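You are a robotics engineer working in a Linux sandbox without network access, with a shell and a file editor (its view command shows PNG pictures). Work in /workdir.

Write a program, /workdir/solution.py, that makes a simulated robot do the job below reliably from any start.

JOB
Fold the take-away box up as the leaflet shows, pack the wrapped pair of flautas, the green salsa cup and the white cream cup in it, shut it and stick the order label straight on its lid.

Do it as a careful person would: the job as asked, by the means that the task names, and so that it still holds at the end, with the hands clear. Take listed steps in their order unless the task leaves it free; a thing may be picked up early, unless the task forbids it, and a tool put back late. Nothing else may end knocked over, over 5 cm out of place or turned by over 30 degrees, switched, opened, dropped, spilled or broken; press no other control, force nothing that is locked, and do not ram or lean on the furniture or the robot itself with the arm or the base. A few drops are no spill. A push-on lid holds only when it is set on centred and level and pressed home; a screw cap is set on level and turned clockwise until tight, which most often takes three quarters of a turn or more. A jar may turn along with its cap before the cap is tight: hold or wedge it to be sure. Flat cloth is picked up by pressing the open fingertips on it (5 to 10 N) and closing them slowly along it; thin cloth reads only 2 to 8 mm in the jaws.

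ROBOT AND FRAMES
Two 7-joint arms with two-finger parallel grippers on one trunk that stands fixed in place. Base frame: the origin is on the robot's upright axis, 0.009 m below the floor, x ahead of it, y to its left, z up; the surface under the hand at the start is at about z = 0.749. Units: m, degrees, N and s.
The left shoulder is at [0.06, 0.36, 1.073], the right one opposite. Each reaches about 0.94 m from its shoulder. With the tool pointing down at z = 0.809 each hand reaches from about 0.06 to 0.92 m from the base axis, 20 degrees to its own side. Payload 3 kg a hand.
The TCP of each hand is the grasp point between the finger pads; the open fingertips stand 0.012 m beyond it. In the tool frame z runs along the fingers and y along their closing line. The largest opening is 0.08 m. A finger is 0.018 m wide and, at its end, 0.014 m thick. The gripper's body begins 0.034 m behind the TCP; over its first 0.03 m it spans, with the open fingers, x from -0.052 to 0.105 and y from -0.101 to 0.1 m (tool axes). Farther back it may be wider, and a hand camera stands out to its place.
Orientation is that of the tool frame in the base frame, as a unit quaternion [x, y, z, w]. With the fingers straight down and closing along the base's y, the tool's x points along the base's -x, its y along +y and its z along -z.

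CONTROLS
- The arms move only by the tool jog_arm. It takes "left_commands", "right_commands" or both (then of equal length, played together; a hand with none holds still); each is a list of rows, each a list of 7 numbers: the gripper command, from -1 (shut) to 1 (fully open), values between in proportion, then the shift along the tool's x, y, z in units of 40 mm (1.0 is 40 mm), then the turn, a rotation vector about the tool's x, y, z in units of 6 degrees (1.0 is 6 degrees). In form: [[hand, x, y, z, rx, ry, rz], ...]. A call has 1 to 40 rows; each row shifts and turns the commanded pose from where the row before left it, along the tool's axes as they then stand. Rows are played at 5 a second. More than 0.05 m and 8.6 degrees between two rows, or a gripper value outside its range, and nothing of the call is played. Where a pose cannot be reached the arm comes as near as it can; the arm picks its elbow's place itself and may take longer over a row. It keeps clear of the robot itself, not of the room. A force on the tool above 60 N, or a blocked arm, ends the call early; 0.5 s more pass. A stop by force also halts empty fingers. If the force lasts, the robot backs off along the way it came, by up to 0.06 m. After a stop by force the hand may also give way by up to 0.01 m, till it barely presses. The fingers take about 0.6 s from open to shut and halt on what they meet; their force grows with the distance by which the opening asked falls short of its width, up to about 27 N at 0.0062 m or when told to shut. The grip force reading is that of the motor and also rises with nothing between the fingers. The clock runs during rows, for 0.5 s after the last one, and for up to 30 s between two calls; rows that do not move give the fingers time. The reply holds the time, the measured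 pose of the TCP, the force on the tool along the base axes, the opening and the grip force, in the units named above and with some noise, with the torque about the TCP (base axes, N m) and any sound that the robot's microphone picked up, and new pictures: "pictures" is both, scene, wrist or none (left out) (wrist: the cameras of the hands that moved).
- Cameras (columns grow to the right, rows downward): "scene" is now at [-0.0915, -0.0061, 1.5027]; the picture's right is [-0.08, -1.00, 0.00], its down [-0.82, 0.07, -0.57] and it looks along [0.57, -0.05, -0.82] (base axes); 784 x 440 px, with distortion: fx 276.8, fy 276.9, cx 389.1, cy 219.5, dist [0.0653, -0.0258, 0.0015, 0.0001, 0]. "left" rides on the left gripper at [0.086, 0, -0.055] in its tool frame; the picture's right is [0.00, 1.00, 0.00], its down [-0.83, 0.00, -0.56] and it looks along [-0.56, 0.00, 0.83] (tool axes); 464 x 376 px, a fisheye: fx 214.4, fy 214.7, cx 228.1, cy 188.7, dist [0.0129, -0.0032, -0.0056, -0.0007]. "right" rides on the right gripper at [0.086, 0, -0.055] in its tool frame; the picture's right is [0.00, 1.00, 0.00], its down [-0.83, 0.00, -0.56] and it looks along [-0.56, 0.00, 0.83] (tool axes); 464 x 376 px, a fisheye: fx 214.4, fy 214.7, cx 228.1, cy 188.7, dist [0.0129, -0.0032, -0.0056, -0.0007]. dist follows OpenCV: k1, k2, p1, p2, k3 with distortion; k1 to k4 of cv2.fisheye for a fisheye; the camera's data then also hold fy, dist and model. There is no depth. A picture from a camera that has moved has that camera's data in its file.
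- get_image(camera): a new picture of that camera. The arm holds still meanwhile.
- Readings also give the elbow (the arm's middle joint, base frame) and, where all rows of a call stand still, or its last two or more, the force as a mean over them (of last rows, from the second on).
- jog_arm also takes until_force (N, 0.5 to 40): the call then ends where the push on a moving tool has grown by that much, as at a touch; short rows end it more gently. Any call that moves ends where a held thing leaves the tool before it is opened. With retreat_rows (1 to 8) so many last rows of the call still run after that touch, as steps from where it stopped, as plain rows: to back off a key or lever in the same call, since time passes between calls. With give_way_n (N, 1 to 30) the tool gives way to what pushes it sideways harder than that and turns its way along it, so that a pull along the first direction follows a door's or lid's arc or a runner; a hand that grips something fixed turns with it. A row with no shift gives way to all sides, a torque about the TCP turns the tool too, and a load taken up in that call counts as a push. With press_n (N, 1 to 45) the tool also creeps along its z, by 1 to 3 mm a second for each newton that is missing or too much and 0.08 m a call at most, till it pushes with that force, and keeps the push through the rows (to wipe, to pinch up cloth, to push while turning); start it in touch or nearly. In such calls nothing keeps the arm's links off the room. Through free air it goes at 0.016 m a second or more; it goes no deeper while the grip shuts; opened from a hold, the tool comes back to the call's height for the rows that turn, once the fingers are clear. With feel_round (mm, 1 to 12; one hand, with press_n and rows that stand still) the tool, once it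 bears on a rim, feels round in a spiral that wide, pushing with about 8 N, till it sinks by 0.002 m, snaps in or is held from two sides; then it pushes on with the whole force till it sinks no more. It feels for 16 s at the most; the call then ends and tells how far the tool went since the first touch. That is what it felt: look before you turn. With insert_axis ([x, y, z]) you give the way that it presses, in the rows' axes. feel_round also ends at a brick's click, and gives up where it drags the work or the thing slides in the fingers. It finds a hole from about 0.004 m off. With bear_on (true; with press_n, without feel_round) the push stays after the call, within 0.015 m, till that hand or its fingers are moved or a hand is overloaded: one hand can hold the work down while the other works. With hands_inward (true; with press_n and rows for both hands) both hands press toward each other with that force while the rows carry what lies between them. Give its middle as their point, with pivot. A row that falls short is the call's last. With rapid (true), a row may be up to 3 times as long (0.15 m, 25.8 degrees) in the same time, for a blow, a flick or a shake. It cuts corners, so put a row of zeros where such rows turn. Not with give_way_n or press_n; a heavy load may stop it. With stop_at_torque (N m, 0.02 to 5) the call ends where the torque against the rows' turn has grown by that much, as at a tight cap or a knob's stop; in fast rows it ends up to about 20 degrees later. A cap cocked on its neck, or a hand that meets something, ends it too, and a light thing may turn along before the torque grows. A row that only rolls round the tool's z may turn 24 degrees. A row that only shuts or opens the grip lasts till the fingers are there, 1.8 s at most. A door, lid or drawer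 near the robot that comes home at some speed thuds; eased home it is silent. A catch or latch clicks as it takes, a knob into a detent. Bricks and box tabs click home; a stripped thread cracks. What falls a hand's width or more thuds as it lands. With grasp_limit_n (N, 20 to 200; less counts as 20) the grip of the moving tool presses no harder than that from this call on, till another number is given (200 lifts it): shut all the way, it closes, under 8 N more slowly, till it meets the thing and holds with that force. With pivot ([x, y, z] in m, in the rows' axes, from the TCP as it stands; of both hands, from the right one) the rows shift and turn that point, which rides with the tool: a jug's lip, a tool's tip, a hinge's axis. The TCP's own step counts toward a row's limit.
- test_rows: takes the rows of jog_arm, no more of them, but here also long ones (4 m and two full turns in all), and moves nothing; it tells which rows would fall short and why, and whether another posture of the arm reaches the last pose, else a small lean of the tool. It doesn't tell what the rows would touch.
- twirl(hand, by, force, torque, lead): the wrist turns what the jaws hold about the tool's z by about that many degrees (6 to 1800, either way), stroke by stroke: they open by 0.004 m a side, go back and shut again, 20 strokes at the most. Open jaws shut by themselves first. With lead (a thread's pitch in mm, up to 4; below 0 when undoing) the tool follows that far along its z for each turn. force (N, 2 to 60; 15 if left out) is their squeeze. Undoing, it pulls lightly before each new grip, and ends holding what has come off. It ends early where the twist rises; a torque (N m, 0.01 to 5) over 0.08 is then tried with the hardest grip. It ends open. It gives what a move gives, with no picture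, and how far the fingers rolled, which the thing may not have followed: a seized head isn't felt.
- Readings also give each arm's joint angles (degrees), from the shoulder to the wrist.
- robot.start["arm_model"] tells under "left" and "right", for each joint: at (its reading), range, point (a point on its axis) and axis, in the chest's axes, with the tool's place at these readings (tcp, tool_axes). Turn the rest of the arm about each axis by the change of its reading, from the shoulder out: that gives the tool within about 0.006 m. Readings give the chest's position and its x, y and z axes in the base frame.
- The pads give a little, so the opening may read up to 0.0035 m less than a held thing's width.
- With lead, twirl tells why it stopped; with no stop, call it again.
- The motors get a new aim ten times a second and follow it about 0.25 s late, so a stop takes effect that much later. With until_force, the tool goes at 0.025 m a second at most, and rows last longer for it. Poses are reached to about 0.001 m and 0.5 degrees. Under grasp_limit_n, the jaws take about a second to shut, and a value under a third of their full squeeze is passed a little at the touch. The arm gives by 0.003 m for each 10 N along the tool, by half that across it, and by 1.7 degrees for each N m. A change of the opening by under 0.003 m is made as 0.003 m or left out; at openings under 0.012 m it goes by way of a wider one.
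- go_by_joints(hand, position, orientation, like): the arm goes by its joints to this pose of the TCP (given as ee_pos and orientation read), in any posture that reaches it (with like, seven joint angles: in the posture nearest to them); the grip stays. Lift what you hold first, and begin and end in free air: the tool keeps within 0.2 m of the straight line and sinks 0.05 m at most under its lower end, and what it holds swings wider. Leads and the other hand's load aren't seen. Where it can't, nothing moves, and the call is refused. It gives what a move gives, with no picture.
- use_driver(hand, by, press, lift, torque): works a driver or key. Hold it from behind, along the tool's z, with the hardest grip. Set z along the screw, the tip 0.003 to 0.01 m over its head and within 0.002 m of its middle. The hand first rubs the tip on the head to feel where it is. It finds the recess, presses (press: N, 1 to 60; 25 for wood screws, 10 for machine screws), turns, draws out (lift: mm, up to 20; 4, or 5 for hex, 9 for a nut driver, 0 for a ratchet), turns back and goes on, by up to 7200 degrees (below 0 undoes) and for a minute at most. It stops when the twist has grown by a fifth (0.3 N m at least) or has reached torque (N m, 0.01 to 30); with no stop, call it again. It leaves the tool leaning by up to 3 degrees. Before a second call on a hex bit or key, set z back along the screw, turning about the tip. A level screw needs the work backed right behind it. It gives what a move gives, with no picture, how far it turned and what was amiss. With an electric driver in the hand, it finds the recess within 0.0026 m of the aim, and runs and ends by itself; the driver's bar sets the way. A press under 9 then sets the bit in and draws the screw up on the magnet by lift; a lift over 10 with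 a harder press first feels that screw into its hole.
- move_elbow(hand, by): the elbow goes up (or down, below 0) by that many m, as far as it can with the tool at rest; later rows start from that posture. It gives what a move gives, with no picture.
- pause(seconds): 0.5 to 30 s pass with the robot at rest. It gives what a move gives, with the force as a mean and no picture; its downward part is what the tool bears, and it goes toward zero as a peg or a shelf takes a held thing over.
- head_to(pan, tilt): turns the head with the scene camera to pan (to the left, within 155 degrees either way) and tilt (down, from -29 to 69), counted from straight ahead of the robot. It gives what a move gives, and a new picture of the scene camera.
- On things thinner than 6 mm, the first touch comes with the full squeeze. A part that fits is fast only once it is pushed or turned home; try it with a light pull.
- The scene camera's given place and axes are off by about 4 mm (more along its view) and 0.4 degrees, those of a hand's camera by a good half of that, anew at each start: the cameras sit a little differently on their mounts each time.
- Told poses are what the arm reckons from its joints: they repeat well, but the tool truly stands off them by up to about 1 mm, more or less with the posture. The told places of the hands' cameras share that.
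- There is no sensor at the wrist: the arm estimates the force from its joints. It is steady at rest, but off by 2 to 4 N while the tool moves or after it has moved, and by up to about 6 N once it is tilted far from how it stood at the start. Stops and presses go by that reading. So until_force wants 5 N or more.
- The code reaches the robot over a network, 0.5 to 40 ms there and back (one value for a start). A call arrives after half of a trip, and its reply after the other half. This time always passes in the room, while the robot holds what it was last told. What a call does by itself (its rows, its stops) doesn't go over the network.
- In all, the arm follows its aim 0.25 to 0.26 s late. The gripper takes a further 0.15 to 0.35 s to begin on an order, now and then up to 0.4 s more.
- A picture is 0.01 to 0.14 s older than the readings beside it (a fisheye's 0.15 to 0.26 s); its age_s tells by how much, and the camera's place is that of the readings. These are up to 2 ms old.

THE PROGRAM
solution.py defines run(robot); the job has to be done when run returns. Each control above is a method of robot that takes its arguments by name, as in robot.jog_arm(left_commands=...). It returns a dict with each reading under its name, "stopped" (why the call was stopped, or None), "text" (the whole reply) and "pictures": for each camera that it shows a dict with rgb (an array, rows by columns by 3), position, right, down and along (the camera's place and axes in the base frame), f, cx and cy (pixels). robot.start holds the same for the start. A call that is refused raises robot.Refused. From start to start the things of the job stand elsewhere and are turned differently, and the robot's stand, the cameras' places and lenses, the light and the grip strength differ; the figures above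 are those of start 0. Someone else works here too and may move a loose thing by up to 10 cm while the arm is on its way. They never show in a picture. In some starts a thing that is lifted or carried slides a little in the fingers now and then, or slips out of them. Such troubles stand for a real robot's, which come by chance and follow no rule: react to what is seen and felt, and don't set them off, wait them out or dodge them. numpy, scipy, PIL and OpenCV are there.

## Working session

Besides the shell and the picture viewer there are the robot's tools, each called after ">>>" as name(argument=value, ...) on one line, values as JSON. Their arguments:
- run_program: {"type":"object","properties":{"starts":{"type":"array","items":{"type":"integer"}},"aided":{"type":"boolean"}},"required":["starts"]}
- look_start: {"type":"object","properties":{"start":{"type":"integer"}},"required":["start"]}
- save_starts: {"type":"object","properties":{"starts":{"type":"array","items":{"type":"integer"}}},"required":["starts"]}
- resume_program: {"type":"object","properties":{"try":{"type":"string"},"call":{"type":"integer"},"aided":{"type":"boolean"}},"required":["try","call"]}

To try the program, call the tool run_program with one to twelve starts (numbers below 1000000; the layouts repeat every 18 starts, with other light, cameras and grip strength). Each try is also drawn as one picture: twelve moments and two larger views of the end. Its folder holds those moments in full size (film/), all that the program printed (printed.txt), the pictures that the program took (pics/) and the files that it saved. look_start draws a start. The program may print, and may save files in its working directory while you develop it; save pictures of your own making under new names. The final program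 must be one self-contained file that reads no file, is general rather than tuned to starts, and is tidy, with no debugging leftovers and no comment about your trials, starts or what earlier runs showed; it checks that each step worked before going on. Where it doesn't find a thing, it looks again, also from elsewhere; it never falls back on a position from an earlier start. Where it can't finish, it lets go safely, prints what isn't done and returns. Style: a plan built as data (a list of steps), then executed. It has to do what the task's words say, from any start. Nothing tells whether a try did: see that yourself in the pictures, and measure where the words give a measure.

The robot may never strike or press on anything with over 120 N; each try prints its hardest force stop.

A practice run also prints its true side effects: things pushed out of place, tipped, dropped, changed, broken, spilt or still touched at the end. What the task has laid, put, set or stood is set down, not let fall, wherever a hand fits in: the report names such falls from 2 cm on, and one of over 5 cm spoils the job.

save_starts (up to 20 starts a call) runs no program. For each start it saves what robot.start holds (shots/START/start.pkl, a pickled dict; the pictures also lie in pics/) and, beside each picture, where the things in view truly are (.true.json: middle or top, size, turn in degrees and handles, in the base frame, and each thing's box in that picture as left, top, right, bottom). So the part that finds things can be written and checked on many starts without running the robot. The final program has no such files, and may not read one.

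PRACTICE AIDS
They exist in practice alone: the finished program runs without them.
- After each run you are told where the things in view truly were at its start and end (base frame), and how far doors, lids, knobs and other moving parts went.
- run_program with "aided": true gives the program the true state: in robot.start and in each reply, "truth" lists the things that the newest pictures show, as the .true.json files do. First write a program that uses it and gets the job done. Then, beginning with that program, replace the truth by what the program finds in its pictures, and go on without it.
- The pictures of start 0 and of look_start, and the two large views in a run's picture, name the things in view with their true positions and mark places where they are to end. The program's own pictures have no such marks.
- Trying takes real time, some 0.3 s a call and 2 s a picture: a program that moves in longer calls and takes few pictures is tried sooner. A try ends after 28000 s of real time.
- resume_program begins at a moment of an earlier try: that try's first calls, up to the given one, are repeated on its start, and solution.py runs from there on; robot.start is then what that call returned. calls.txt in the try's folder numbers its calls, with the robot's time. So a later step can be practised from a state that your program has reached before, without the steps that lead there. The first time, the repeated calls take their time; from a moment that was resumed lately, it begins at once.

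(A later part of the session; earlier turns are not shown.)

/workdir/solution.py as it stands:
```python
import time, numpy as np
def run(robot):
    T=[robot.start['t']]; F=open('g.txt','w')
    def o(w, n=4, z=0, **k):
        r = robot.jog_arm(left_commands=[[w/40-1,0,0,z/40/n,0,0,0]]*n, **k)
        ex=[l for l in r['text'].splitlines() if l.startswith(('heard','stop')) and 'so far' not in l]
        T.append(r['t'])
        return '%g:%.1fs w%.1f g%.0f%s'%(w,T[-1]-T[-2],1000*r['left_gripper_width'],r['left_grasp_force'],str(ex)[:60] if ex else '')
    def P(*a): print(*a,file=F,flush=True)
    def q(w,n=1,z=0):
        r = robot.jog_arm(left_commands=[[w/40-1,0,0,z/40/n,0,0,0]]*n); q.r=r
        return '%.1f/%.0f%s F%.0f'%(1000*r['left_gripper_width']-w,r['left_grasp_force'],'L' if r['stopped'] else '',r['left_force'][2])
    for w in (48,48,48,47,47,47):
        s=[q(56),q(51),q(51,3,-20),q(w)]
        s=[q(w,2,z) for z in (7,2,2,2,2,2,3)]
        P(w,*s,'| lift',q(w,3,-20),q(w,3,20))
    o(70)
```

```bash
cd /workdir && wc -l src/*.py && cat src/g_job.py
```

```text
   15 src/a_head.py
  238 src/b_motion.py
   52 src/c_box.py
  226 src/d_sight.py
  165 src/e_find.py
  136 src/f_aims.py
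  668 src/g_job.py
   74 src/h_plan.py
 1574 total


# ---------------------------------------------------------------- the work

Load = namedtuple('Load', 'width grip spot')


def both(*aims):
    return {side: list(aims) for side in NAME}


def need(condition, trouble):
    if not condition:
        raise Trouble(trouble)


class Job:
    """The steps of the job. Each raises Trouble where it did not work."""

    def __init__(self, robot):
        self.robot = robot
        self.arms = Arms(robot)
        self.eyes = Eyes(robot, self.arms)
        self.gauge_views, self.edge, self.work_x = [], None, None
        self.holder = None  # the side whose hand holds the box
        self.load = None  # the food in the left hand
        self.slack = 0  # how many times a cup slid through the fingers
        self.label_slip = 0, 0  # how far the held label lies ahead and is turned

    def move(self, paths, frame=None, **options):
        return self.arms.move({side: [aim.on(side) for aim in aims] for side, aims in paths.items()},
                              frame or self.eyes.box, **options)

    def hand(self, side, frame=None):
        return lambda *aims, **options: self.move({side: aims}, frame, **options)

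    def stand_by(self, side, *aims):
        """Takes a free hand through open air to where it waits or looks."""
        self.hand(side)(*aims)
        self.arms.untwist(side)

    def here(self, side):
        """The hand's aim in the box frame, written for the right hand."""
        aim, box = self.arms.aim[side], self.eyes.box
        return Aim(box.from_base(aim.at((0, 0, 0))), rz(-box.yaw) @ aim.attitude, aim.opening).on(side)

    def see_box(self, sides, *loose):
        """Measures the box with the cameras of these free hands; where that fails, again from higher up."""
        cameras = [NAME[side] for side in sides]
        try:
            return self.eyes.find_box(self.eyes.look(*cameras), *loose)
        except Trouble:
            aims = {side: self.arms.aim[side] for side in sides}
            self.arms.move({side: [aim.but((0, 0, 80))] for side, aim in aims.items()}, speed=120)
            views = self.eyes.look(*cameras, 'scene')
            return self.eyes.find_box(views, *loose)

    def box_moved(self, *sides):
        """Checks that the box still stands where it was, and follows it if not."""
        known = self.eyes.box
        if self.see_box(sides) > 6:
            return True
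        self.eyes.box = known
        return False

    def search(self, side, places, height, find, what):
        """Looks down on one place after the other, till find gives something for the views and the place."""
        for place in places:
            self.arms.move({side: [looking_at(side, place, self.eyes.box.origin[2] + height)]})
            self.arms.untwist(side)
            found = find(self.eyes.look(NAME[side]), place)
            if found is not None:
                return found
        raise Trouble(f'the {what} is not to be seen')

    def holds(self, side, least, most, what):
        """Checks a grip by its width, and limits its force till the hand opens again."""
        need(least < self.arms.width(side) < most, f'the {NAME[side]} hand does not hold {what}')
        if self.arms.squeeze(side) > HOLDING_FORCE + 3:
            self.hand(side)(self.here(side), grasp_limit_n=HOLDING_FORCE)

    def pinch(self, side, aim, what):
        """Grips a single card. The jaws first set it straight, since a plain shut halts on slanted card."""
        for openings in ((3.2,), (12, 4.2), (12, 3.2)):
            for opening in openings:
                self.hand(side)(aim.but(opening=opening), wait=4)
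            self.hand(side)(aim.but(opening=0), wait=1)
            if self.arms.width(side) < 3.6:
                break
        self.holds(side, 1.5, 5, what)

    def roomy_place(self, x, left_reach, right_reach, y=-20.0):
        """The box's frame at that x, as near y as the board and the label feeder allow."""
        board, feeder = rim(self.eyes.board), rim(self.eyes.label.to_base(FEEDER))
        most = np.min(board[:, 1] - np.interp(board[:, 0] - x, *left_reach))
        least = np.max(feeder[:, 1] + np.interp(feeder[:, 0] - x, *right_reach))
        spare = np.clip((most - least) / 2, 0, 15)
        return Frame(x, min(max(y, least + spare), most - spare), self.eyes.box.origin[2], 0)

    def carry(self, side, left_reach, right_reach):
        """Takes the held box to where the next work has room. It is lifted a little, or its contents would wander."""
        hand, grip = self.hand(side), self.here(side)
        hand(grip.but((0, 0, 2.5)))
        self.eyes.box = self.roomy_place(self.work_x, left_reach, right_reach)
        hand(grip.but((0, 0, 2.5)), speed=60)
        hand(grip)

    def back_off(self):
        """The hands that don't hold the box draw back along their fingers and rise."""
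        clear = (self.eyes.box.origin[2] if self.eyes.box else 0) + 150
        for side in NAME:
            aim = self.arms.aim[side]
            if side != self.holder and aim.place[2] < clear:
                out = aim.but(back=50)
                self.arms.move({side: [out, out.but((0, 0, max(clear - out.place[2], 0)))]}, speed=80)

    def give_up(self):
        """Sets down what is carried, opens the hands and takes them clear."""
        if self.load:
            self.back_off()
            hand, grip = self.hand(LEFT, self.load.spot), self.load.grip
            hand(upright(0, 0, 120, grip), upright(0, 0, 40, grip), speed=100)
            hand(upright(0, 0, 2, grip), speed=15, until_force=6)
        self.holder = self.load = None
        self.arms.move({side: [aim.but(opening=min(self.arms.width(side) + 20, 80))] for side, aim in self.arms.aim.items()},
                       wait=4)
        self.back_off()

    # ---- the flat blank

    def survey(self):
        """Finds the blank, the board, the label and the table's edge, and gauges the hand cameras on the blank."""
        eyes = self.eyes
        views = eyes.views_in(self.robot.start)
        for pan in (20, -20):
            if eyes.find_blank(views):
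                break
            reply = self.robot.head_to(pan=pan, tilt=55)
            views += eyes.views_in(reply)
        need(eyes.box or eyes.find_blank(views), 'the flat box is not to be seen')
        scene = [view for view in views if view.camera == 'scene']
        middle = Frame(*eyes.box.to_base((60, 0, 0)), 0)
        over = {LEFT: middle.to_base((-30, 380, BOARD)), RIGHT: middle.to_base((-30, -380, FEEDER_HEIGHT))}
        board, label = eyes.find_board(scene, over[LEFT], 300), eyes.find_label(scene, over[RIGHT], 260)
        over = {LEFT: over[LEFT] if board is None else board.mean(0), RIGHT: label.origin if label else over[RIGHT]}
        self.arms.move({side: [looking_at(side, over[side], middle.origin[2] + 220)] for side in NAME})
        close = eyes.look('left', 'right')
        self.gauge_views = [view for view in views if view.camera != 'scene'] + close
        for aim in (upright(-40, -190, 260, 80, 90), upright(20, -150, 170, 80, 170)):
            self.move(both(aim), middle)
            self.gauge_views += eyes.look('left', 'right')
        eyes.gauge(self.gauge_views, 15)

        table = eyes.box.origin[2]
        self.edge = find_table_edge(scene + self.gauge_views[4:], table) or find_table_edge(self.gauge_views, table)
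        need(self.edge, "the table's edge is not to be seen")
        over[LEFT][2], over[RIGHT][2] = table + BOARD, table + FEEDER_HEIGHT
        eyes.board, eyes.label = eyes.find_board(close[:1], over[LEFT]), eyes.find_label(close[1:], over[RIGHT])
        if eyes.board is None:
            eyes.board = self.search(LEFT, round_about(over[LEFT]), 240, eyes.find_board, 'board')
        eyes.label = eyes.label or self.search(RIGHT, round_about(over[RIGHT]), 200, eyes.find_label, 'label')
        eyes.food = dict.fromkeys((FLAUTAS, SALSA, CREAM), Frame(*eyes.board.mean(0), 0))

    def slide_to_edge(self):
        """The hands, set into notches of the blank, slide it till its front wall overhangs the table."""
        def corners(*poses):
            return {side: [(in_corner(-side, *pose) if turned_right else in_gap(*pose)).but((0, 0, lift[side]))
                           for pose in poses] for side in NAME}

        eyes, lift = self.eyes, dict.fromkeys(NAME, 0.0)
        turned_right = eyes.box.yaw < -12
        self.move(corners((130, 10)))
        self.see_box(NAME)
        for _ in range(4):
            self.move(corners((25, 10)))
            if self.see_box(NAME) < 5:
                break
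            self.gauge_views = []
        self.move(corners((7, 10)), speed=60)
        need(self.move(corners((-10, 10)), speed=10, until_force=6), 'the table was not felt')
        self.move({side: [self.here(side).but((0, 0, -1.5))] for side in NAME}, wait=1)
        touch = {side: self.arms.measured(side).at((-9, 0, 0))[2] for side in NAME}
        eyes.box.origin[2] = table = np.mean(list(touch.values()))
        if self.gauge_views:
            eyes.gauge(self.gauge_views, 0.2)
        self.gauge_views, eyes.box.origin[2] = [], table
        lift = {side: touch[side] - table for side in NAME}
        self.move(corners((0.5, 10), (0.5, 1)), speed=30)

        goal = eyes.box
        for _ in range(3):
            goal = self.roomy_place(goal.origin[0] + 102 - self.edge.from_base(goal.origin)[0], FLAP_SWEEP, FLAP_SWEEP)
        goal.yaw, self.work_x = self.edge.yaw, np.clip(450, goal.origin[0] + 5, goal.origin[0] + 95)
        way = np.linspace([*eyes.box.origin, eyes.box.yaw], [*goal.origin, goal.yaw], 11)[1:]
        self.arms.move({side: [Frame(*pose).aim(aims[0].on(side)) for pose in way]
                        for side, aims in corners((0.5, 1)).items()}, speed=50)
        eyes.box = goal
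        self.move(corners((1, 6), (130, 6)), speed=100)
        self.see_box(NAME)
        miss = *goal.from_base(eyes.box.origin)[:2], eyes.box.yaw - goal.yaw
        need(np.all(np.abs(miss) < (8, 16, 4)), 'the flat box did not follow to the table edge')

    def take_front_wall(self):
        left, right = self.hand(LEFT), self.hand(RIGHT)
        clear = under_front_edge(0, 10, radius=192)
        self.move({RIGHT: [ON_BACK_WALL.but((0, -60, 100)), ON_BACK_WALL.but((0, 0, 10))],
                   LEFT: [upright(-60, -130, 110, 80, 90), clear.but((0, 0, 30))]})
        right(ON_BACK_WALL.but((0, 0, -7)), speed=30)
        left(clear, under_front_edge(0, 10), speed=40)
        left(*[under_front_edge(*pose) for pose in ((2, 16), (5, 25), (10, 35), (20, 38, 4), (30, 38, 7.5), (42, 36, 10))],
             speed=100)
        left(round_front_wall(54, 54, 80), speed=80)
        self.pinch(LEFT, round_front_wall(54, 54), 'the front wall')
        self.holder = LEFT
        right(ON_BACK_WALL.but((0, 0, 10)), ON_BACK_WALL.but((60, -200, 160)))

    def bend_back_wall(self):
        """Tips the floor over the back crease, while the right hand keeps the blank's far end from sliding away."""
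        def held(tilt, slope, up=0, share=1.0):
            return round_front_wall(tilt, slope).but((-share * nearer, 0, up))

        def pin(z, v=-62):
            return Aim((275 - nearer, v, z), rx(35) @ rz(-90), 0, (-9, 0, 0))

        left, right = self.hand(LEFT), self.hand(RIGHT)
        ahead, across = self.eyes.box.to_base((275, 37, 0))[:2] - SHOULDER[LEFT]
        nearer = np.clip(ahead - np.sqrt(max(730 ** 2 - across ** 2, 0)), 0, 125)  # keeps the wrist within reach
        self.stand_by(RIGHT, pin(130, -260))
        left(held(58, 68, 18, 0), held(67, 84, 18), held(72, 98, 5), speed=130)
        right(pin(70), pin(12), speed=180)
        right(pin(-1), speed=25)
        left(held(85, 100, 3), held(100, 108, 3), held(114, 116, 2), speed=80)
        right(pin(60), pin(130, -260), speed=180)
        left(held(124, 118, 1), held(136, 120), speed=80, wait=10)
        self.arms.move({RIGHT: [looking_at(RIGHT, self.eyes.box.to_base((60, -360, 0)), self.eyes.box.origin[2] + 200)]})
        left(held(115, 100, 2), held(95, 81, 3), held(75, 62, 2), held(60, 54, 1), speed=130)
        left(*[held(*pose) for pose in ((48, 54, 1), (46, 54, 6, 0), (40, 58, 0, 0), (30, 65, 1, 0),
                                        (20, 72, 2, 0), (10, 80, 3, 0), (0, 90, 4, 0))], speed=100)
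        self.eyes.box = self.roomy_place(self.work_x, FLAT_FLAP, WALL_WORK)
        self.move({LEFT: [held(0, 90, 4, 0)], RIGHT: [ASIDE]}, speed=120)
        self.holds(LEFT, 1.5, 5, 'the front wall')
        self.eyes.creases.update(front=90, back=60)
        self.see_box([RIGHT], 'back')
        need(self.eyes.creases['back'] > 45, 'the back wall does not stay up')

    def hold_front_wall(self):
        """The right hand keeps the wall up while the left one grips anew, leaning out of the way."""
        left, right, grip = self.hand(LEFT), self.hand(RIGHT), HOLDS[RIGHT][0]
        helping = round_front_wall(0, 90, 30, v=-80, out=30)
        right(helping.but(back=70))
        right(helping, speed=80)
        self.pinch(RIGHT, helping, 'the front wall')
        left(self.here(LEFT).but(opening=14), wait=2)
        left(grip.but(opening=14))
        self.pinch(LEFT, grip.but((0, 0, 1)), 'the front wall')
        right(helping, wait=3)
        self.move({RIGHT: [helping.but(back=70), ASIDE], LEFT: [grip.but((0, 0, -1))]})
        self.arms.untwist(RIGHT)
        self.see_box([RIGHT], 'back')

    # ---- the sides

    def fold_ears(self, side):
        hand = self.hand(side)
        hand(at_ear(-88, -145, 140, 35), at_ear(-88, -135, 90, 35))
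        hand(at_ear(-88, -135, 38, 35), speed=80)
        hand(at_ear(-55, -127, 38, 40), at_ear(-32, -106, 38, 40), at_ear(-28, -80, 38, 45, 0, -10), speed=100)
        hand(at_ear(-28, -135, 38, 45), at_ear(-10, -170, 45, 30, 80), at_ear(108, -165, 45, 35, 80, 0, 40), speed=150)
        hand(at_ear(108, -136, 36, 35, 80, 0, 40), speed=100)
        hand(at_ear(55, -128, 38, 40, 80, 5, 40), at_ear(36, -108, 38, 48, 80, 10, 40), speed=100)
        hand(at_ear(25, -106, 38, 52, 50, 0, 25), wait=2)
        hand(at_ear(25, -68, 33, 57, 50, 0, 25), speed=60, wait=12)
        hand(at_ear(25, -135, 38, 45, 50, 0, 25), speed=60)
        self.stand_by(side, at_ear(-10, -180, 70, 40, 80), ASIDE)
        ears = [f'{NAME[side]} front ear', f'{NAME[side]} back ear']
        self.eyes.creases.update(dict.fromkeys(ears, 75))
        self.see_box([side], 'back', *ears)
        need(all(self.eyes.creases[ear] > 45 for ear in ears), 'an ear does not stay in')

    def raise_side(self, side):
        """The other hand tilts the box, so that this one gets round the flat side flap and bends it up."""
        def tilted(aim):
            return aim.turned(rx(-tilt), (0, edge, 0))

        hand, (_, edge, tilt) = self.hand(side), HOLDS[side]
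< truncated lines 296-401 >
...k(lid, 0, 50), speed=80)
        self.pinch(LEFT, round_tuck(lid, 0), 'the tuck flap')
        hand(*[round_tuck(*pose) for pose in ((-15, 15), (-30, 35), (-45, 55), (-60, 75), (-75, 95), (-90, 112), (-102, 125))],
             speed=70, wait=14)
        hand(round_tuck(-88, 108), round_tuck(-74, 90), round_tuck(-60, 72), speed=80)
        hand(round_tuck(-60, 72, 30), wait=3)
        hand(round_tuck(-60, 72, 30).but(back=50), speed=100)
        self.stand_by(LEFT, BESIDE_LID)
        self.eyes.creases.update(lid=-59, tuck=70)
        self.see_box([LEFT], 'lid', 'tuck')
        need(self.eyes.creases['lid'] < -45 and self.eyes.creases['tuck'] > 45, 'the lid does not stay back')

    def raise_lid(self):
        hand, start = self.hand(LEFT), self.eyes.creases['lid'] - 10
        hand(upright(60, -200, 230, 60, 20), behind_lid(start).but((12, 0, 120)))
        hand(behind_lid(start).but((12, 0, 0)), speed=100)
        hand(*map(behind_lid, np.linspace(start, 0, 6)), speed=80, wait=10)
        hand(behind_lid(-15), behind_lid(-30), behind_lid(-45), behind_lid(-45).but((0, 0, 80)), speed=120)
        self.stand_by(LEFT, BESIDE_LID)
        self.eyes.creases['lid'] = -24
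        self.see_box([LEFT], 'lid', 'tuck')

    def shut_lid(self):
        """The hand, astride the lid's front crease, keeps the tuck flap bent till it is inside the front wall."""
        hand, lid, tuck = self.hand(LEFT), self.eyes.creases['lid'], self.eyes.creases['tuck']
        above = on_tuck(lid, tuck, 51, 62, 13.5).but((14, 0, 16))
        hand(above.but((0, 0, 30)))
        hand(above, on_tuck(lid + 3, 90, 51, 62, 13.5), on_tuck(lid + 8, 112, 51, 62, 13.5), speed=60)
        hand(on_tuck(-8, 114, 39, 55), astride_lid_crease(-3, 112, 24, 39), speed=40, ease=True, wait=2)
        hand(astride_lid_crease(-3, 112, 34), speed=40, ease=True)
        self.unclamp(RIGHT)
        hand(*[astride_lid_crease(lid, 106, 36 + lid) for lid in (12, 22, 34)], speed=35, ease=True)
        for more in (0, 8, 16):
            way = [astride_lid_crease(lid, tuck + more, short, along) for lid, tuck, short, along in TUCKING]
            hand(*way[:3], speed=35, ease=True)
            jammed = hand(*way[3:], speed=25, ease=True, until_force=20)
            if not jammed:
                break
        need(not jammed, 'the tuck flap does not go in')
        hand(astride_lid_crease(74, 109, 74, 27), on_lid(75, 74, -3, 80), speed=25, ease=True)
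        jammed = hand(on_lid(77, 72, 14, 80), *[on_lid(lid, 70, 24, 80) for lid in (80, 85, 91)],
                      speed=25, wait=2, until_force=30)
        hand(on_lid(91, 70, 24, 80).but((0, 0, 40)), speed=40)
        need(not jammed, 'the lid does not go down')
        self.eyes.creases.update({'lid': 90, 'tuck': 90, 'back': 90, 'left wing': 90, 'right wing': 90})

    def check_lid(self):
        """Presses the lid home again if it stands open."""
        hand = self.hand(LEFT)
        for _ in range(3):
            self.stand_by(LEFT, OVER_LID)
            self.see_box(NAME, 'lid')
            if self.eyes.creases['lid'] > 87:
                return
            hand(upright(-30, -70, 130, 0, 90))
            hand(upright(-30, -70, 63, 0, 90), speed=25, wait=3, until_force=25)
            hand(upright(-30, -70, 130, 0, 90), speed=40)
        need(self.eyes.creases['lid'] > 80, 'the lid does not stay shut')

    # ---- the food

    def see_food(self, name, views, place, reach=190):
        """Finds a piece of food near a place, on the board or beside it."""
        eyes, table = self.eyes, self.eyes.box.origin[2]
        frame = eyes.find_food(views, name, (*place[:2], table + BOARD), reach)
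        if frame and cv2.pointPolygonTest(np.float32(eyes.board[:, :2]), frame.origin[:2].tolist(), True) < -15:
            frame = eyes.find_food(views, name, (*frame.origin[:2], table), 20)
        eyes.food[name] = frame or eyes.food[name]
        return frame

    def see_packed(self, name, u, v, reach):
        """Looks for a piece of food near that place in the box. Gives its place there."""
        eyes = self.eyes
        for aim in (upright(-10, 0, 115, 80, 90), upright(0, 0, 130, 80))[::1 if name == FLAUTAS else -1]:
            self.hand(LEFT)(aim, speed=150)
            frame = eyes.find_food(eyes.look('left'), name, eyes.box.to_base((u, v, CARD)), reach, PACKED_PATTERNS)
            if frame:
                return eyes.box.from_base(frame.origin)
        return None

    def grip_yaw(self, name):
        food = self.eyes.food
        if name == FLAUTAS:
            return wrap(food[name].yaw + 60, 180) - 60
        others = np.array([frame.origin for other, frame in food.items() if other != name] + [self.eyes.box.origin])

        def room(yaw):
            fingers = Frame(*food[name].origin, yaw).to_base([(0, -50, 0), (0, 50, 0)])
            return min(np.linalg.norm(fingers[:, None] - others, axis=2).min(), 65) - abs(yaw + 30) / 20

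        return max(range(-120, 61, 10), key=room)

    def hover_over(self, name, opening):
        """Comes down over a piece of food, following it if it is moved. Gives the views of it where it lies."""
        def all_food(views, place):
            return {other: self.see_food(other, views, place) for other in eyes.food}[name]

        eyes, heights, views = self.eyes, [110, 40], []
        places = [eyes.food[name].origin, eyes.box.to_base((0, 200, 0)), *round_about(eyes.board.mean(0))]
        self.search(LEFT, places, 190, all_food, name)
        for _ in range(8):
            old = eyes.food[name]
            self.hand(LEFT, Frame(*old.origin, self.grip_yaw(name)))(upright(0, 0, heights[0], opening), speed=140)
            views += eyes.look('left')
            new = self.see_food(name, views[-1:], old.origin, 130)
            need(new, f'the {name} is no longer to be seen')
            moved = np.linalg.norm(new.origin - old.origin) + abs(wrap(new.yaw - old.yaw, 180)) / 2
            views = views if moved < 5 else views[-1:]
            heights = heights[1:] if moved < (20 if heights[0] > 50 else 5) else heights
            if not heights:
                return views
        raise Trouble(f'the {name} does not lie still')

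    def reach_round(self, name, width, height):
        """Lowers the open fingers on both sides of a piece of food. Gives the frame of that grip."""
        spot = Frame(*self.eyes.food[name].origin, lean_and_yaw(self.arms.aim[LEFT].attitude, LEFT)[1])
        hand = self.hand(LEFT, spot)
        hand(upright(0, 0, 36, width + 17), wait=1)
        need(not hand(upright(0, 0, height, width + 17), speed=25, until_force=8), f'a finger landed beside the {name}')
        return spot

    def close_softly(self, spot, height, width, grip):
        """Jaws that halt on something soft during a call may go on to squeeze hard, so they close after its end."""
        hand = self.hand(LEFT, spot)
        hand(upright(0, 0, height + 0.5, 80), wait=2)
        hand(upright(0, 0, height, grip))
        time.sleep(2)
        self.load = Load(width, grip, spot)

    def pick_flautas(self):
        self.hover_over(FLAUTAS, 70)
        spot, grip = self.reach_round(FLAUTAS, FLAUTAS_WIDTH, 8), FLAUTAS_WIDTH - 3
        self.close_softly(spot, 7.5, FLAUTAS_WIDTH, grip)
        self.hand(LEFT, spot)(upright(0, 0, 100, grip), speed=100)
        self.feel_flautas()

    def pick_cup(self, name):
        """The thin cup is not squeezed: the fingers close round its narrow foot, and it hangs by its rim."""
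        width = self.eyes.measure_cup(self.hover_over(name, 80), self.eyes.food[name])
        spot = self.reach_round(name, width, 8)
        hand, grip = self.hand(LEFT, spot), round(width - 2.9 - min(self.slack, 2))
        hand(upright(0, 0, -10, width + 17), speed=10, until_force=6)
        spot.origin[2] = self.arms.measured(LEFT).place[2]
        self.close_softly(spot, 1, width, grip)
        hand(upright(0, 0, 9, grip), speed=20)
        hand(upright(0, 0, 105, grip), speed=100)
        if self.eyes.find_food(self.eyes.look('left'), name, spot.origin, 15):
            hand(upright(0, 0, 36, grip), speed=100)
            hand(upright(0, 0, 36, 80), wait=3)
            self.load, self.slack = None, self.slack + 1
            raise Trouble(f'the {name} did not come along')

    def feel_flautas(self):
        if self.arms.squeeze(LEFT) < 1.5:
            self.load = None
            raise Trouble('the flautas are not in the fingers')

    def pack_flautas(self):
        """Lays the flautas midway between the side walls, since the lid's wings have to pass their ends."""
        def held(u, v, z):
            return Aim((u, v, z), rz(90) @ rx(-8), grip)

        if not self.load:
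            self.pick_flautas()
        eyes, hand, (width, grip, _) = self.eyes, self.hand(LEFT), self.load
        hand(held(-30, -170, 115), held(-20, 0, 110), speed=150)
        need(not self.box_moved(RIGHT), 'the box has been moved')
        self.feel_flautas()
        seen = eyes.find_food(eyes.look('left'), FLAUTAS, eyes.box.to_base((-20, 0, 101)), 30)
        slip = eyes.box.from_base(seen.origin)[1] if seen else 0
        hand(held(0, slip, 72), held(0, slip, 38), speed=60)
        hand(held(0, slip, 26), speed=20)
        self.load = None
        hand(held(0, slip, 26).but(opening=width + 8), wait=4)
        hand(held(-4, slip, 80).but(opening=width + 8), speed=80)
        need(self.see_packed(FLAUTAS, 0, 0, 50) is not None, 'the flautas are not in the box')
        del eyes.food[FLAUTAS]

    def push_flautas(self):
        """A finger pushes the flautas to the back wall, while the right hand holds the box down."""
        left, right = self.hand(LEFT), self.hand(RIGHT)
        self.stand_by(RIGHT, ASIDE)
        self.see_box([RIGHT])
        place = self.see_packed(FLAUTAS, 0, 0, 50)
        need(place is not None, 'the flautas are not in the box')
        v = -np.clip(place[1], -20, 30)
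        right(on_side_wall(130).but((0, -70, 0)), on_side_wall(80))
        right(on_side_wall(56), speed=15, until_force=8)
        right(self.here(RIGHT).but((0, 0, -2)), wait=1)
        left(upright(-90, v, 90, 80, 90), speed=120)
        left(upright(-90, v, 30, 80, 90), speed=70)
        left(upright(-90, v, 20, 80, 90), upright(-46, v, 20, 80, 90), speed=30)
        left(upright(-56, v, 20, 80, 90), upright(-56, v, 100, 80, 90), speed=80)
        self.stand_by(RIGHT, on_side_wall(90), on_side_wall(130).but((0, -70, 0)), ASIDE)
        self.see_box([RIGHT])
        place = self.see_packed(FLAUTAS, 20, 0, 50)
        need(place is not None and place[0] > 24, 'the flautas leave no room for the cups')
        left(upright(-30, -200, 150, 80, 90))

    def pack_cup(self, name, v):
        """The hand leans a little as it sets the cup down, so that its palm clears the side wall."""
        if not self.load:
            self.pick_cup(name)
        hand, (width, grip, _) = self.hand(LEFT), self.load
        down = Aim((-24, v + 4 * np.sign(v), 12.5), rx(9 * np.sign(v)), grip)
        hand(upright(-30, -200, 108, grip), upright(-24, v, 100, grip), speed=150)
        need(not self.box_moved(RIGHT), 'the box has been moved')
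        hand(upright(-24, v, 40, grip), speed=60)
        hand(down, speed=20, until_force=8)
        down = self.here(LEFT)
        need(down.place[2] < 20, f'something is in the way of the {name}')
        self.load = None
        hand(down.but(opening=width + 7), wait=4)
        hand(down.but((0, 0, 28), opening=width + 7), speed=50)
        if name == SALSA:  # it is pushed on to the right, to make room for the other cup
            hand(upright(-24, -26, 40, 13), speed=60, wait=2)
            hand(upright(-24, -26, 22, 13), upright(-24, 61 - width, 22, 13), speed=35)
            hand(upright(-24, -10, 22, 13), upright(-24, -10, 50, 13), speed=60)
            v = 81 - width / 2
        hand(self.here(LEFT).but((0, 0, 60)), speed=100)
        need(self.see_packed(name, -24, -v, 24) is not None, f'the {name} is not in the box')
        del self.eyes.food[name]
        hand(upright(-30, -200, 150, 80))

    # ---- the label

    def take_label(self):
        """Peels the label off its feeder, holds it over the lid and sees how it hangs in the fingers."""
        eyes, shown = self.eyes, round_label((-35, -60, 120))
        eyes.label = self.search(RIGHT, round_about(eyes.label.origin), FEEDER_HEIGHT + 110, eyes.find_label, 'label')
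        hand, corner = self.hand(RIGHT, eyes.label), round_label((-48, -26, 0), 32, opening=40)
        hand(Aim((-80, -50, 35), rx(30), 40), corner.but((-5, -30, 0)), speed=150)
        hand(corner, speed=50)
        hand(corner.but(opening=0), wait=6)
        hand(corner.but((52, 0, 112), opening=0), speed=40)
        self.box_moved(LEFT)
        self.move({RIGHT: [round_label((0, -240, 190), 15), shown.but((0, 0, 65))], LEFT: [OVER_LID]}, speed=120)
        self.hand(RIGHT)(shown, speed=50)
        self.hand(LEFT)(upright(75, 30, 150, 80, 170), speed=120)
        grip = Frame(*eyes.box.to_base(shown.place), eyes.box.yaw)
        hang = eyes.find_held_label(eyes.look('left'), grip)
        need(hang, 'the label is not in the fingers')
        self.label_slip = grip.from_base(hang.origin)[0], hang.yaw - grip.yaw

    def lay_label(self):
        """The label's drooping far end is set on the lid and pinned there, then the right fingers slide off it."""
        def held(u, roll, opening=0):
            return round_label((u - ahead, -59.5 - abs(turn), 110), 0, roll, opening).turned(rz(turn), (-41, -60, 0))

        def pin(z):
            return upright(47, 36, z, 36, 170)

        left, right = self.hand(LEFT), self.hand(RIGHT)
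        ahead, askew = self.label_slip
        turn = -askew - 1.4  # the sagging label turns to the left as it lies down
        right(held(-41, 0), held(-41, 6), held(-41, 12), held(-41, 18), held(-38, 18), speed=30)
        left(pin(100), speed=80)
        left(pin(72), speed=40)
        left(pin(63), speed=15, wait=3)
        right(held(-38, 18, 24), wait=4)
        right(held(-82, 18, 24), speed=20)
        right(held(-95, 10, 24).but((0, -60, 55)), ASIDE, speed=150)
        left(pin(72), speed=10)
        left(upright(0, 20, 150, 80, 180), speed=120)
        self.see_box(NAME, 'lid')

    def press_label(self):
        eyes, hand = self.eyes, self.hand(LEFT)
        label = eyes.fit_label(eyes.look('left'), Frame(*eyes.box.to_base((0, -40, LID_TOP)), eyes.box.yaw))
        need(label, 'the label is not on the lid')
        u0, v0, _ = eyes.box.from_base(label.origin)
        for opening, places in ((0, (47, 28, 9, -9, -28, -47)), (36, (-47, -28, -9, 9, 28, 47, -35))):
            hand(upright(u0 + places[0], -v0, 90, opening), speed=150)
            for u in places:
                hand(upright(u0 + u, -v0, 76, opening), speed=80)
                hand(upright(u0 + u, -v0, 61 + u / 40, opening), speed=20, wait=1)
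                hand(upright(u0 + u, -v0, 76, opening), speed=20)
        hand(upright(0, -40, 150, 80), speed=120)
```

```bash
cd /workdir && cat src/h_plan.py && cat dev/tail2.py && cat dev/build.py
```

```text
# ---------------------------------------------------------------- the plan

Step = namedtuple('Step', 'what action arguments tries')


def step(what, action, *arguments, tries=1):
    return Step(what, action, arguments, tries)


PLAN = [
    step('survey the table', Job.survey, tries=2),
    step('slide the flat box to the table edge', Job.slide_to_edge, tries=4),
    step('take the front wall', Job.take_front_wall),
    step('bend the back and front walls up', Job.bend_back_wall),
    step('hold the front wall', Job.hold_front_wall),
    step('fold the right ears', Job.fold_ears, RIGHT, tries=2),
    step('raise the right side', Job.raise_side, RIGHT),
    step('square the right side', Job.square_first_side),
    step('lock the right side', Job.lock_side, RIGHT, -93.5),
    step('change hands', Job.change_hands),
    step('fold the left ears', Job.fold_ears, LEFT, tries=2),
    step('raise the left side', Job.raise_side, LEFT),
    step('stand the left side', Job.stand_second_side),
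    step('lock the left side', Job.lock_side, LEFT, -100),
    step('let go', Job.unclamp, LEFT),
    step('hold the left wall', Job.clamp, LEFT, tries=3),
    step('make room', Job.carry, LEFT, SHUT_BOX, WING_WORK),
    step('fold the right wing', Job.fold_wing, RIGHT, tries=3),
    step('let go', Job.unclamp, LEFT),
    step('hold the right wall', Job.clamp, RIGHT, tries=3),
    step('make room', Job.carry, RIGHT, OVER_BOARD, WALL_GRIP),
    step('fold the left wing', Job.fold_wing, LEFT, tries=3),
    step('make room', Job.carry, RIGHT, PACKING, WALL_GRIP),
    step('fold the tuck flap', Job.fold_tuck),
    step('let go', Job.unclamp, RIGHT),
    step('pack the flautas', Job.pack_flautas, tries=4),
    step('push the flautas to the back', Job.push_flautas, tries=3),
    step('pack the salsa cup', Job.pack_cup, SALSA, 30, tries=4),
    step('pack the cream cup', Job.pack_cup, CREAM, -30, tries=4),
    step('hold the right wall', Job.clamp, RIGHT, tries=3),
    step('make room', Job.carry, RIGHT, SHUT_BOX, LABEL_WORK),
    step('raise the lid', Job.raise_lid),
    step('shut the lid', Job.shut_lid),
    step('check the lid', Job.check_lid),
    step('take the label', Job.take_label, tries=2),
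    step('lay the label', Job.lay_label),
    step('press the label', Job.press_label),
    step('check the lid', Job.check_lid),
]


def perform(job, planned):
    """Tries a step as often as the plan allows. Tells whether it worked."""
    for attempt in range(planned.tries):
        try:
            if attempt:
                job.back_off()
            planned.action(job, *planned.arguments)
            return True
        except (Trouble, job.robot.Refused) as trouble:
            print(f'Trying to {planned.what}: {trouble}')
    return False


def run(robot):
    job = Job(robot)
    for index, planned in enumerate(PLAN):
        if not perform(job, planned):
            print('Not done:', ', '.join(later.what for later in PLAN[index:]))
            perform(job, step('let go', Job.give_up, tries=2))
            return
    print('The box is folded, packed, shut and labelled.')


# ---- dev only
import pickle, base64, copy, traceback
np.set_printoptions(precision=1, suppress=True, linewidth=200)
LOG = open('log.txt', 'w')
CUR = [0, '']
def log(*a): print(*a, file=LOG, flush=True)
def short(n): return ''.join(w[0] for w in n.split()[2:]).upper()
TRUE_NAME = {FLAUTAS: 'wrapped pair of flautas', SALSA: 'green salsa cup', CREAM: 'white cream cup'}
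CREASE = {'front': 'FW', 'back': 'BW', 'lid': 'L', 'tuck': 'TF', **{f'{s} {p}': s[0].upper() + c for s in ('left', 'right') for p, c in
          (('front ear', 'FE'), ('back ear', 'BE'), ('wing', 'LW'), ('outer', 'OW'), ('top', 'WT'), ('inner', 'IW'))}}
class Spy:
    def __init__(s, r): s.r = r; s.n = 0; s.T = {}; s.all = {t['name']: t for t in r.start.get('truth', [])}; s.start = r.start; s.Refused = r.Refused; s.fake = type(r).__name__ == 'Fake'
    def __getattr__(s, k):
        def f(**kw):
            s.n += 1; o = getattr(s.r, k)(**kw)
            if k == 'go_by_joints': log('   by joints', kw['hand'], fmt(o[kw['hand'] + '_joint angles']), o['stopped'])
            if k == 'get_image': s.T.update({t['name']: t for t in o.get('truth', [])}); s.all.update(s.T)
            return o
        return f
def fmt(a): return '[' + ' '.join('%.0f' % x for x in a) + ']'
def true_box(T, near):
    b = T.get('take-away box'); ang = {short(t['name']): t['now'] for t in T.values() if 'now' in t}
    F = None
    if b and b['tilt'] < 5: F = Frame(*1000 * np.array(b['centre'][:2]), near.origin[2], near.yaw + wrap(b['yaw'] + 90 - near.yaw, 180))
    for n, off in (('front wall', (-61.5, 0)), ('back wall', (61.5, 0)), ('right outer wall', (0, -98.3)), ('left outer wall', (0, 98.3))):
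        t = T.get('take-away box ' + n)
        if t and not F and not b:
            yaw = near.yaw + wrap(np.degrees(np.arctan2(t['axis'][1], t['axis'][0])) - near.yaw, 90)
            F = Frame(*(1000 * np.array(t['pivot'][:2]) - rz(yaw)[:2, :2] @ off), near.origin[2], yaw)
    l = T.get('take-away box lid')
    if F and l and 'BW' not in ang:
        d = F.from_base(1000 * np.array(l['pivot'])); ang['BW'] = np.degrees(np.arctan2(d[2] - 1.3, d[0] - 61.5))
    for n in ('left', 'right'):
        e = T.get('take-away box %s back ear' % n)
        if F and e and 'BW' not in ang:
            d = F.from_base(1000 * np.array(e['centre'])); ang['BW'] = np.degrees(np.arctan2(d[2] - 1.3, d[0] - 61.5) - np.arctan2(27.5 * sin(e['now']), 30.7))
    return F, ang
def state_line(T, F):
    if F is None: return ''
    G, ang = true_box(T, F); b = T.get('take-away box'); o = []
    if b: o.append('box%s y%.0f t%s' % (fmt(F.from_base(1000 * np.array(b['centre']))), wrap(b['yaw'] + 90 - F.yaw, 180), b['tilt']))
    elif G: o.append('box~%s y%.0f' % (fmt(F.from_base(G.origin)[:2]), G.yaw - F.yaw))
    o += sorted('%s=%.0f' % kv for kv in ang.items() if abs(kv[1]) > 1.5 and (abs(kv[1] - 90) > 1.5 or kv[0] in ('BW', 'L')))
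    for h in 'LR':
        if h + 'WT' in ang and h + 'IW' in ang and 'lock' in CUR[1] and (h == 'L') == ('left' in CUR[1]):
            a = np.cumsum([ang.get(h + 'OW', 90), ang[h + 'WT'], ang[h + 'IW']]); o.append('tab[%.1f %.1f]' % (98.3 + cos(a) @ (63, 6.7, 62.5), 1.3 + sin(a) @ (63, 6.7, 62.5)))
    for k, n in (*TRUE_NAME.items(), ('label', 'order label')):
        t = T.get(n)
        if t and (np.abs(F.from_base(1000 * np.array(t['centre']))[1]) < 120 or t['tilt'] > 3): o.append('%s%s y%.0f t%s' % (k[:5], fmt(F.from_base(1000 * np.array(t['centre']))), wrap(t['yaw'] + 90 - F.yaw, 180), t['tilt']))
    return ' '.join(o)
def run(robot):
    spy = Spy(robot); job = Job(spy); A, E = job.arms, job.eyes; cur = CUR; looks = []
    if spy.fake: globals()['need'] = job.feel_flautas = lambda *a: None
    move0, look0, box0, food0, label0, fitl0, gauge0 = A.move, E.look, E.find_box, E.find_food, E.find_label, E.fit_label, E.gauge
    def move(paths, frame=BASE, **kw):
        try: return move0(paths, frame, **kw)
        finally:
            known = ('stops so far', 't:', 'left_', 'right_', 'chest', 'head', 'left joints', 'right joints')
            ex = ' | '.join(l[:200] for l in A.reading['text'].split('\n') if l and not l.startswith(known))
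            ex = re.sub(r'the force on the tool changed by as much.*', 'TOUCH', ex); o = []
            for h, p in paths.items():
                a = frame.aim(p[-1]); m = A.measured(h); d = frame.from_base(m.at(a.point)) - p[-1].place; f = A.force(h) @ rz(frame.yaw)
                o.append('%s%s%s w%.1f%s%s' % (NAME[h][0].upper(), fmt(p[-1].place), ' d' + fmt(d) if np.abs(d).max() > 1.6 else '', A.width(h), ' g%.0f' % A.reading[NAME[h] + '_grasp_force'] if A.reading[NAME[h] + '_grasp_force'] > 2 and A.width(h) > 4 else '', ' F' + fmt(f) if np.abs(f).max() > 5 else ''))
                print(h, list(m.place), Rotation.from_matrix(m.axes).as_quat().tolist(), list(A.reading[NAME[h] + '_joint angles']), file=open('joints.txt', 'a'))
            st = ''
            if cur[0] in VERBOSE and not spy.fake:
                spy.T = {}; spy.get_image(camera=NAME[h]); st = ':: ' + state_line(spy.T, E.box)
            log(' t%.0f' % A.reading['t'], ' '.join(o), ex, st)
    def look(*c):
        spy.T = {}
        if spy.fake: return []
        V = look0(*c); log('   look', len(looks), *c, state_line(spy.T, E.box))
        looks.append(1); hands = {n: vars(A.measured(h, A.width(h))) for h, n in NAME.items()}
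        pickle.dump(dict(step=cur[:], pics={v.camera: v.lens for v in V}, hands=hands, T=spy.T, mounts=E.mounts, box=E.box and vars(E.box), creases=E.creases), open('look%03d.pkl' % (len(looks) - 1), 'wb'))
        return V
    def find_box(V, *loose, **kw):
        if spy.fake: E.creases.update({n: E.creases.get(n, 0) for n in loose}); return 0
        old = E.box; oldc = dict(E.creases); G, ang = true_box(spy.T, old)
        try: r = box0(V, *loose, **kw)
        except Trouble as e:
            log('   SIGHT FAILED', e); r = 0
            if 'box' not in TRUST: raise
        log('   box', fmt([*E.box.origin[:2], E.box.yaw]), 'moved %.0f' % r, 'err %s' % np.r_[G.from_base(E.box.origin)[:2], E.box.yaw - G.yaw] if G else '', ' '.join('%s %.0f/%.0f' % (CREASE[n], E.creases.get(n, 0), ang.get(CREASE[n], np.nan)) for n in loose))
        if 'box' in TRUST:
            E.creases.update({n: ang.get(CREASE[n], oldc.get(n, 0)) for n in loose})
            if not G: E.box = old; r = 0
            elif G.gap(E.box) > 2: E.box = G; r = G.gap(old)
        return r
    def thing(n, z, dy=0):
        t = spy.all.get(n); return t and Frame(*1000 * np.array(t['centre'][:2]), z, t['yaw'] + dy)
    def find_food(V, name, middle, reach, *p):
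        G = thing(TRUE_NAME[name], middle[2])
        if G and name != FLAUTAS: G.yaw = 0
        if spy.fake and reach == 15: return None
        if spy.fake: return G if np.linalg.norm(G.origin - middle) < 200 else Frame(*middle, 90)
        F = food0(V, name, middle, reach, *p)
        log('   ' + name, F and fmt([*F.origin[:2], F.yaw]), 'err %s' % np.r_[(F.origin - G.origin)[:2], wrap(F.yaw - G.yaw, 180)] if F and G else '')
        return G if 'food' in TRUST and G and reach != 15 else F
    def label_by(f, z):
        def g(V, *a):
            G = thing('order label', z(*a), 90)
            if spy.fake: return G if 'press' not in cur[1] else a[0]
            F = f(V, *a); log('   label', F and fmt([*F.origin[:2], F.yaw]), 'err %s' % np.r_[(F.origin - G.origin)[:2], wrap(F.yaw - G.yaw, 180)] if F and G else '')
            return G if 'label' in TRUST and G else F
        return g
    def gauge(V, k):
        if not V: return
        gauge0(V, k); b = spy.all.get('take-away box')
        log('   gauge', np.r_[E.box.origin, E.box.yaw], 'err %s' % np.r_[E.box.origin - 1000 * np.array([*b['centre'][:2], b['foot_top_z'][0]]), wrap(E.box.yaw - b['yaw'] - 90, 180)] if b else '', E.mounts['left'], E.mounts['right'])
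    board0 = E.find_board
    def find_board(V, middle, reach=160):
        t = spy.all.get('pink prep board'); G = t and thing('pink prep board', middle[2]).to_base(rectangle(*np.outer(t['size'][:2], (-500, 500)).ravel()))
        if spy.fake: return G
        F = board0(V, middle, reach); log('   board', F is not None and fmt(F.mean(0)), 'err %s' % np.linalg.norm(F[:, None] - G, axis=2).min(1) if t and F is not None else '')
        return G if t and 'food' in TRUST else F
    E.find_board = find_board
    held0 = E.find_held_label
    def find_held_label(V, g):
        if spy.fake: return g
        F = held0(V, g); log('   held', F and np.r_[g.from_base(F.origin)[:2], F.yaw - g.yaw]); return F
    E.find_held_label = find_held_label
    cup0 = E.measure_cup
    def measure_cup(V, F):
        if spy.fake: return 55
        D = cup0(V, F); t = spy.all.get('green salsa cup'); log('   cup D %.1f' % D, t and 1000 * t['size'][0], len(V)); return D
    E.measure_cup = measure_cup
    A.move, E.look, E.find_box, E.find_food, E.gauge = move, look, find_box, find_food, gauge
    E.find_label, E.fit_label = label_by(label0, lambda m, *r: m[2]), label_by(fitl0, lambda f, *a: f.origin[2])
    enc = lambda o: ('F', vars(o)) if isinstance(o, Frame) else ('A', vars(o)) if isinstance(o, Aim) else {k: enc(v) for k, v in o.items()} if isinstance(o, dict) else [enc(v) for v in o] if isinstance(o, tuple) else o
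    def dec(o):
        if isinstance(o, tuple) and isinstance(o[0], str): x = object.__new__({'F': Frame, 'A': Aim}[o[0]]); vars(x).update(o[1]); return x
        return {k: dec(v) for k, v in o.items()} if isinstance(o, dict) else tuple(map(dec, o)) if isinstance(o, list) else o
    parts = lambda: [{k: enc(v) for k, v in vars(o).items() if not callable(v) and k not in ('robot', 'arms', 'eyes', 'reading', 'gauge_views')} for o in (job, A, E)]
    if STATE:
        spy.n, S = pickle.loads(base64.b64decode(STATE))
        for o, s in zip((job, A, E), S): vars(o).update(dec(s))
    for i, P in list(enumerate(PLAN))[FIRST:LAST + 1]:
        cur[:] = i, P.what; log('== %d %s @%d' % (i, P.what, spy.n)); pickle.dump((spy.n, parts()), open('state%02d.pkl' % i, 'wb'))
        def action(*a):
            try: P.action(*a)
            except Exception as e:
                log('TROUBLE', e if isinstance(e, Trouble) else traceback.format_exc()); look('left', 'right'); raise
        try: ok = perform(job, P._replace(action=action))
        except Exception: ok = False
        if not ok: log('GAVE UP'); return
        if i == 0: log('   edge', job.edge.origin, job.edge.yaw)
    log('END', state_line(spy.all, E.box))
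"""usage: build.py [last=N] [from=RUN:STEP] [verbose=a-b,c] [trust=box,food,label]"""
import sys,glob,base64,pickle
o=dict(a.split('=') for a in sys.argv[1:]); first=0; st=''
if 'from' in o:
    r,first=o['from'].split(':'); first=int(first); d=sorted(glob.glob('/workdir/runs/'+r+'*'))[0]; b=open(d+'/state%02d.pkl'%first,'rb').read(); st=base64.b64encode(b).decode(); print('resume',d.split('/')[-1],'call',pickle.loads(b)[0])
vb=[i for p in o.get('verbose','').split(',') if p for i in range(int(p.split('-')[0]),int(p.split('-')[-1])+1)]
src=''.join(open(f).read() for f in sorted(glob.glob('/workdir/src/*.py')))+open('/workdir/dev/tail2.py').read()
src+='\nFIRST, LAST, VERBOSE, TRUST, STATE = %r\n'%((first,int(o.get('last',99)),vb,o.get('trust','box,food,label').split(','),st),)
open('/workdir/solution.py','w').write(src+(open(o['exp']).read() if 'exp' in o else ''))
```

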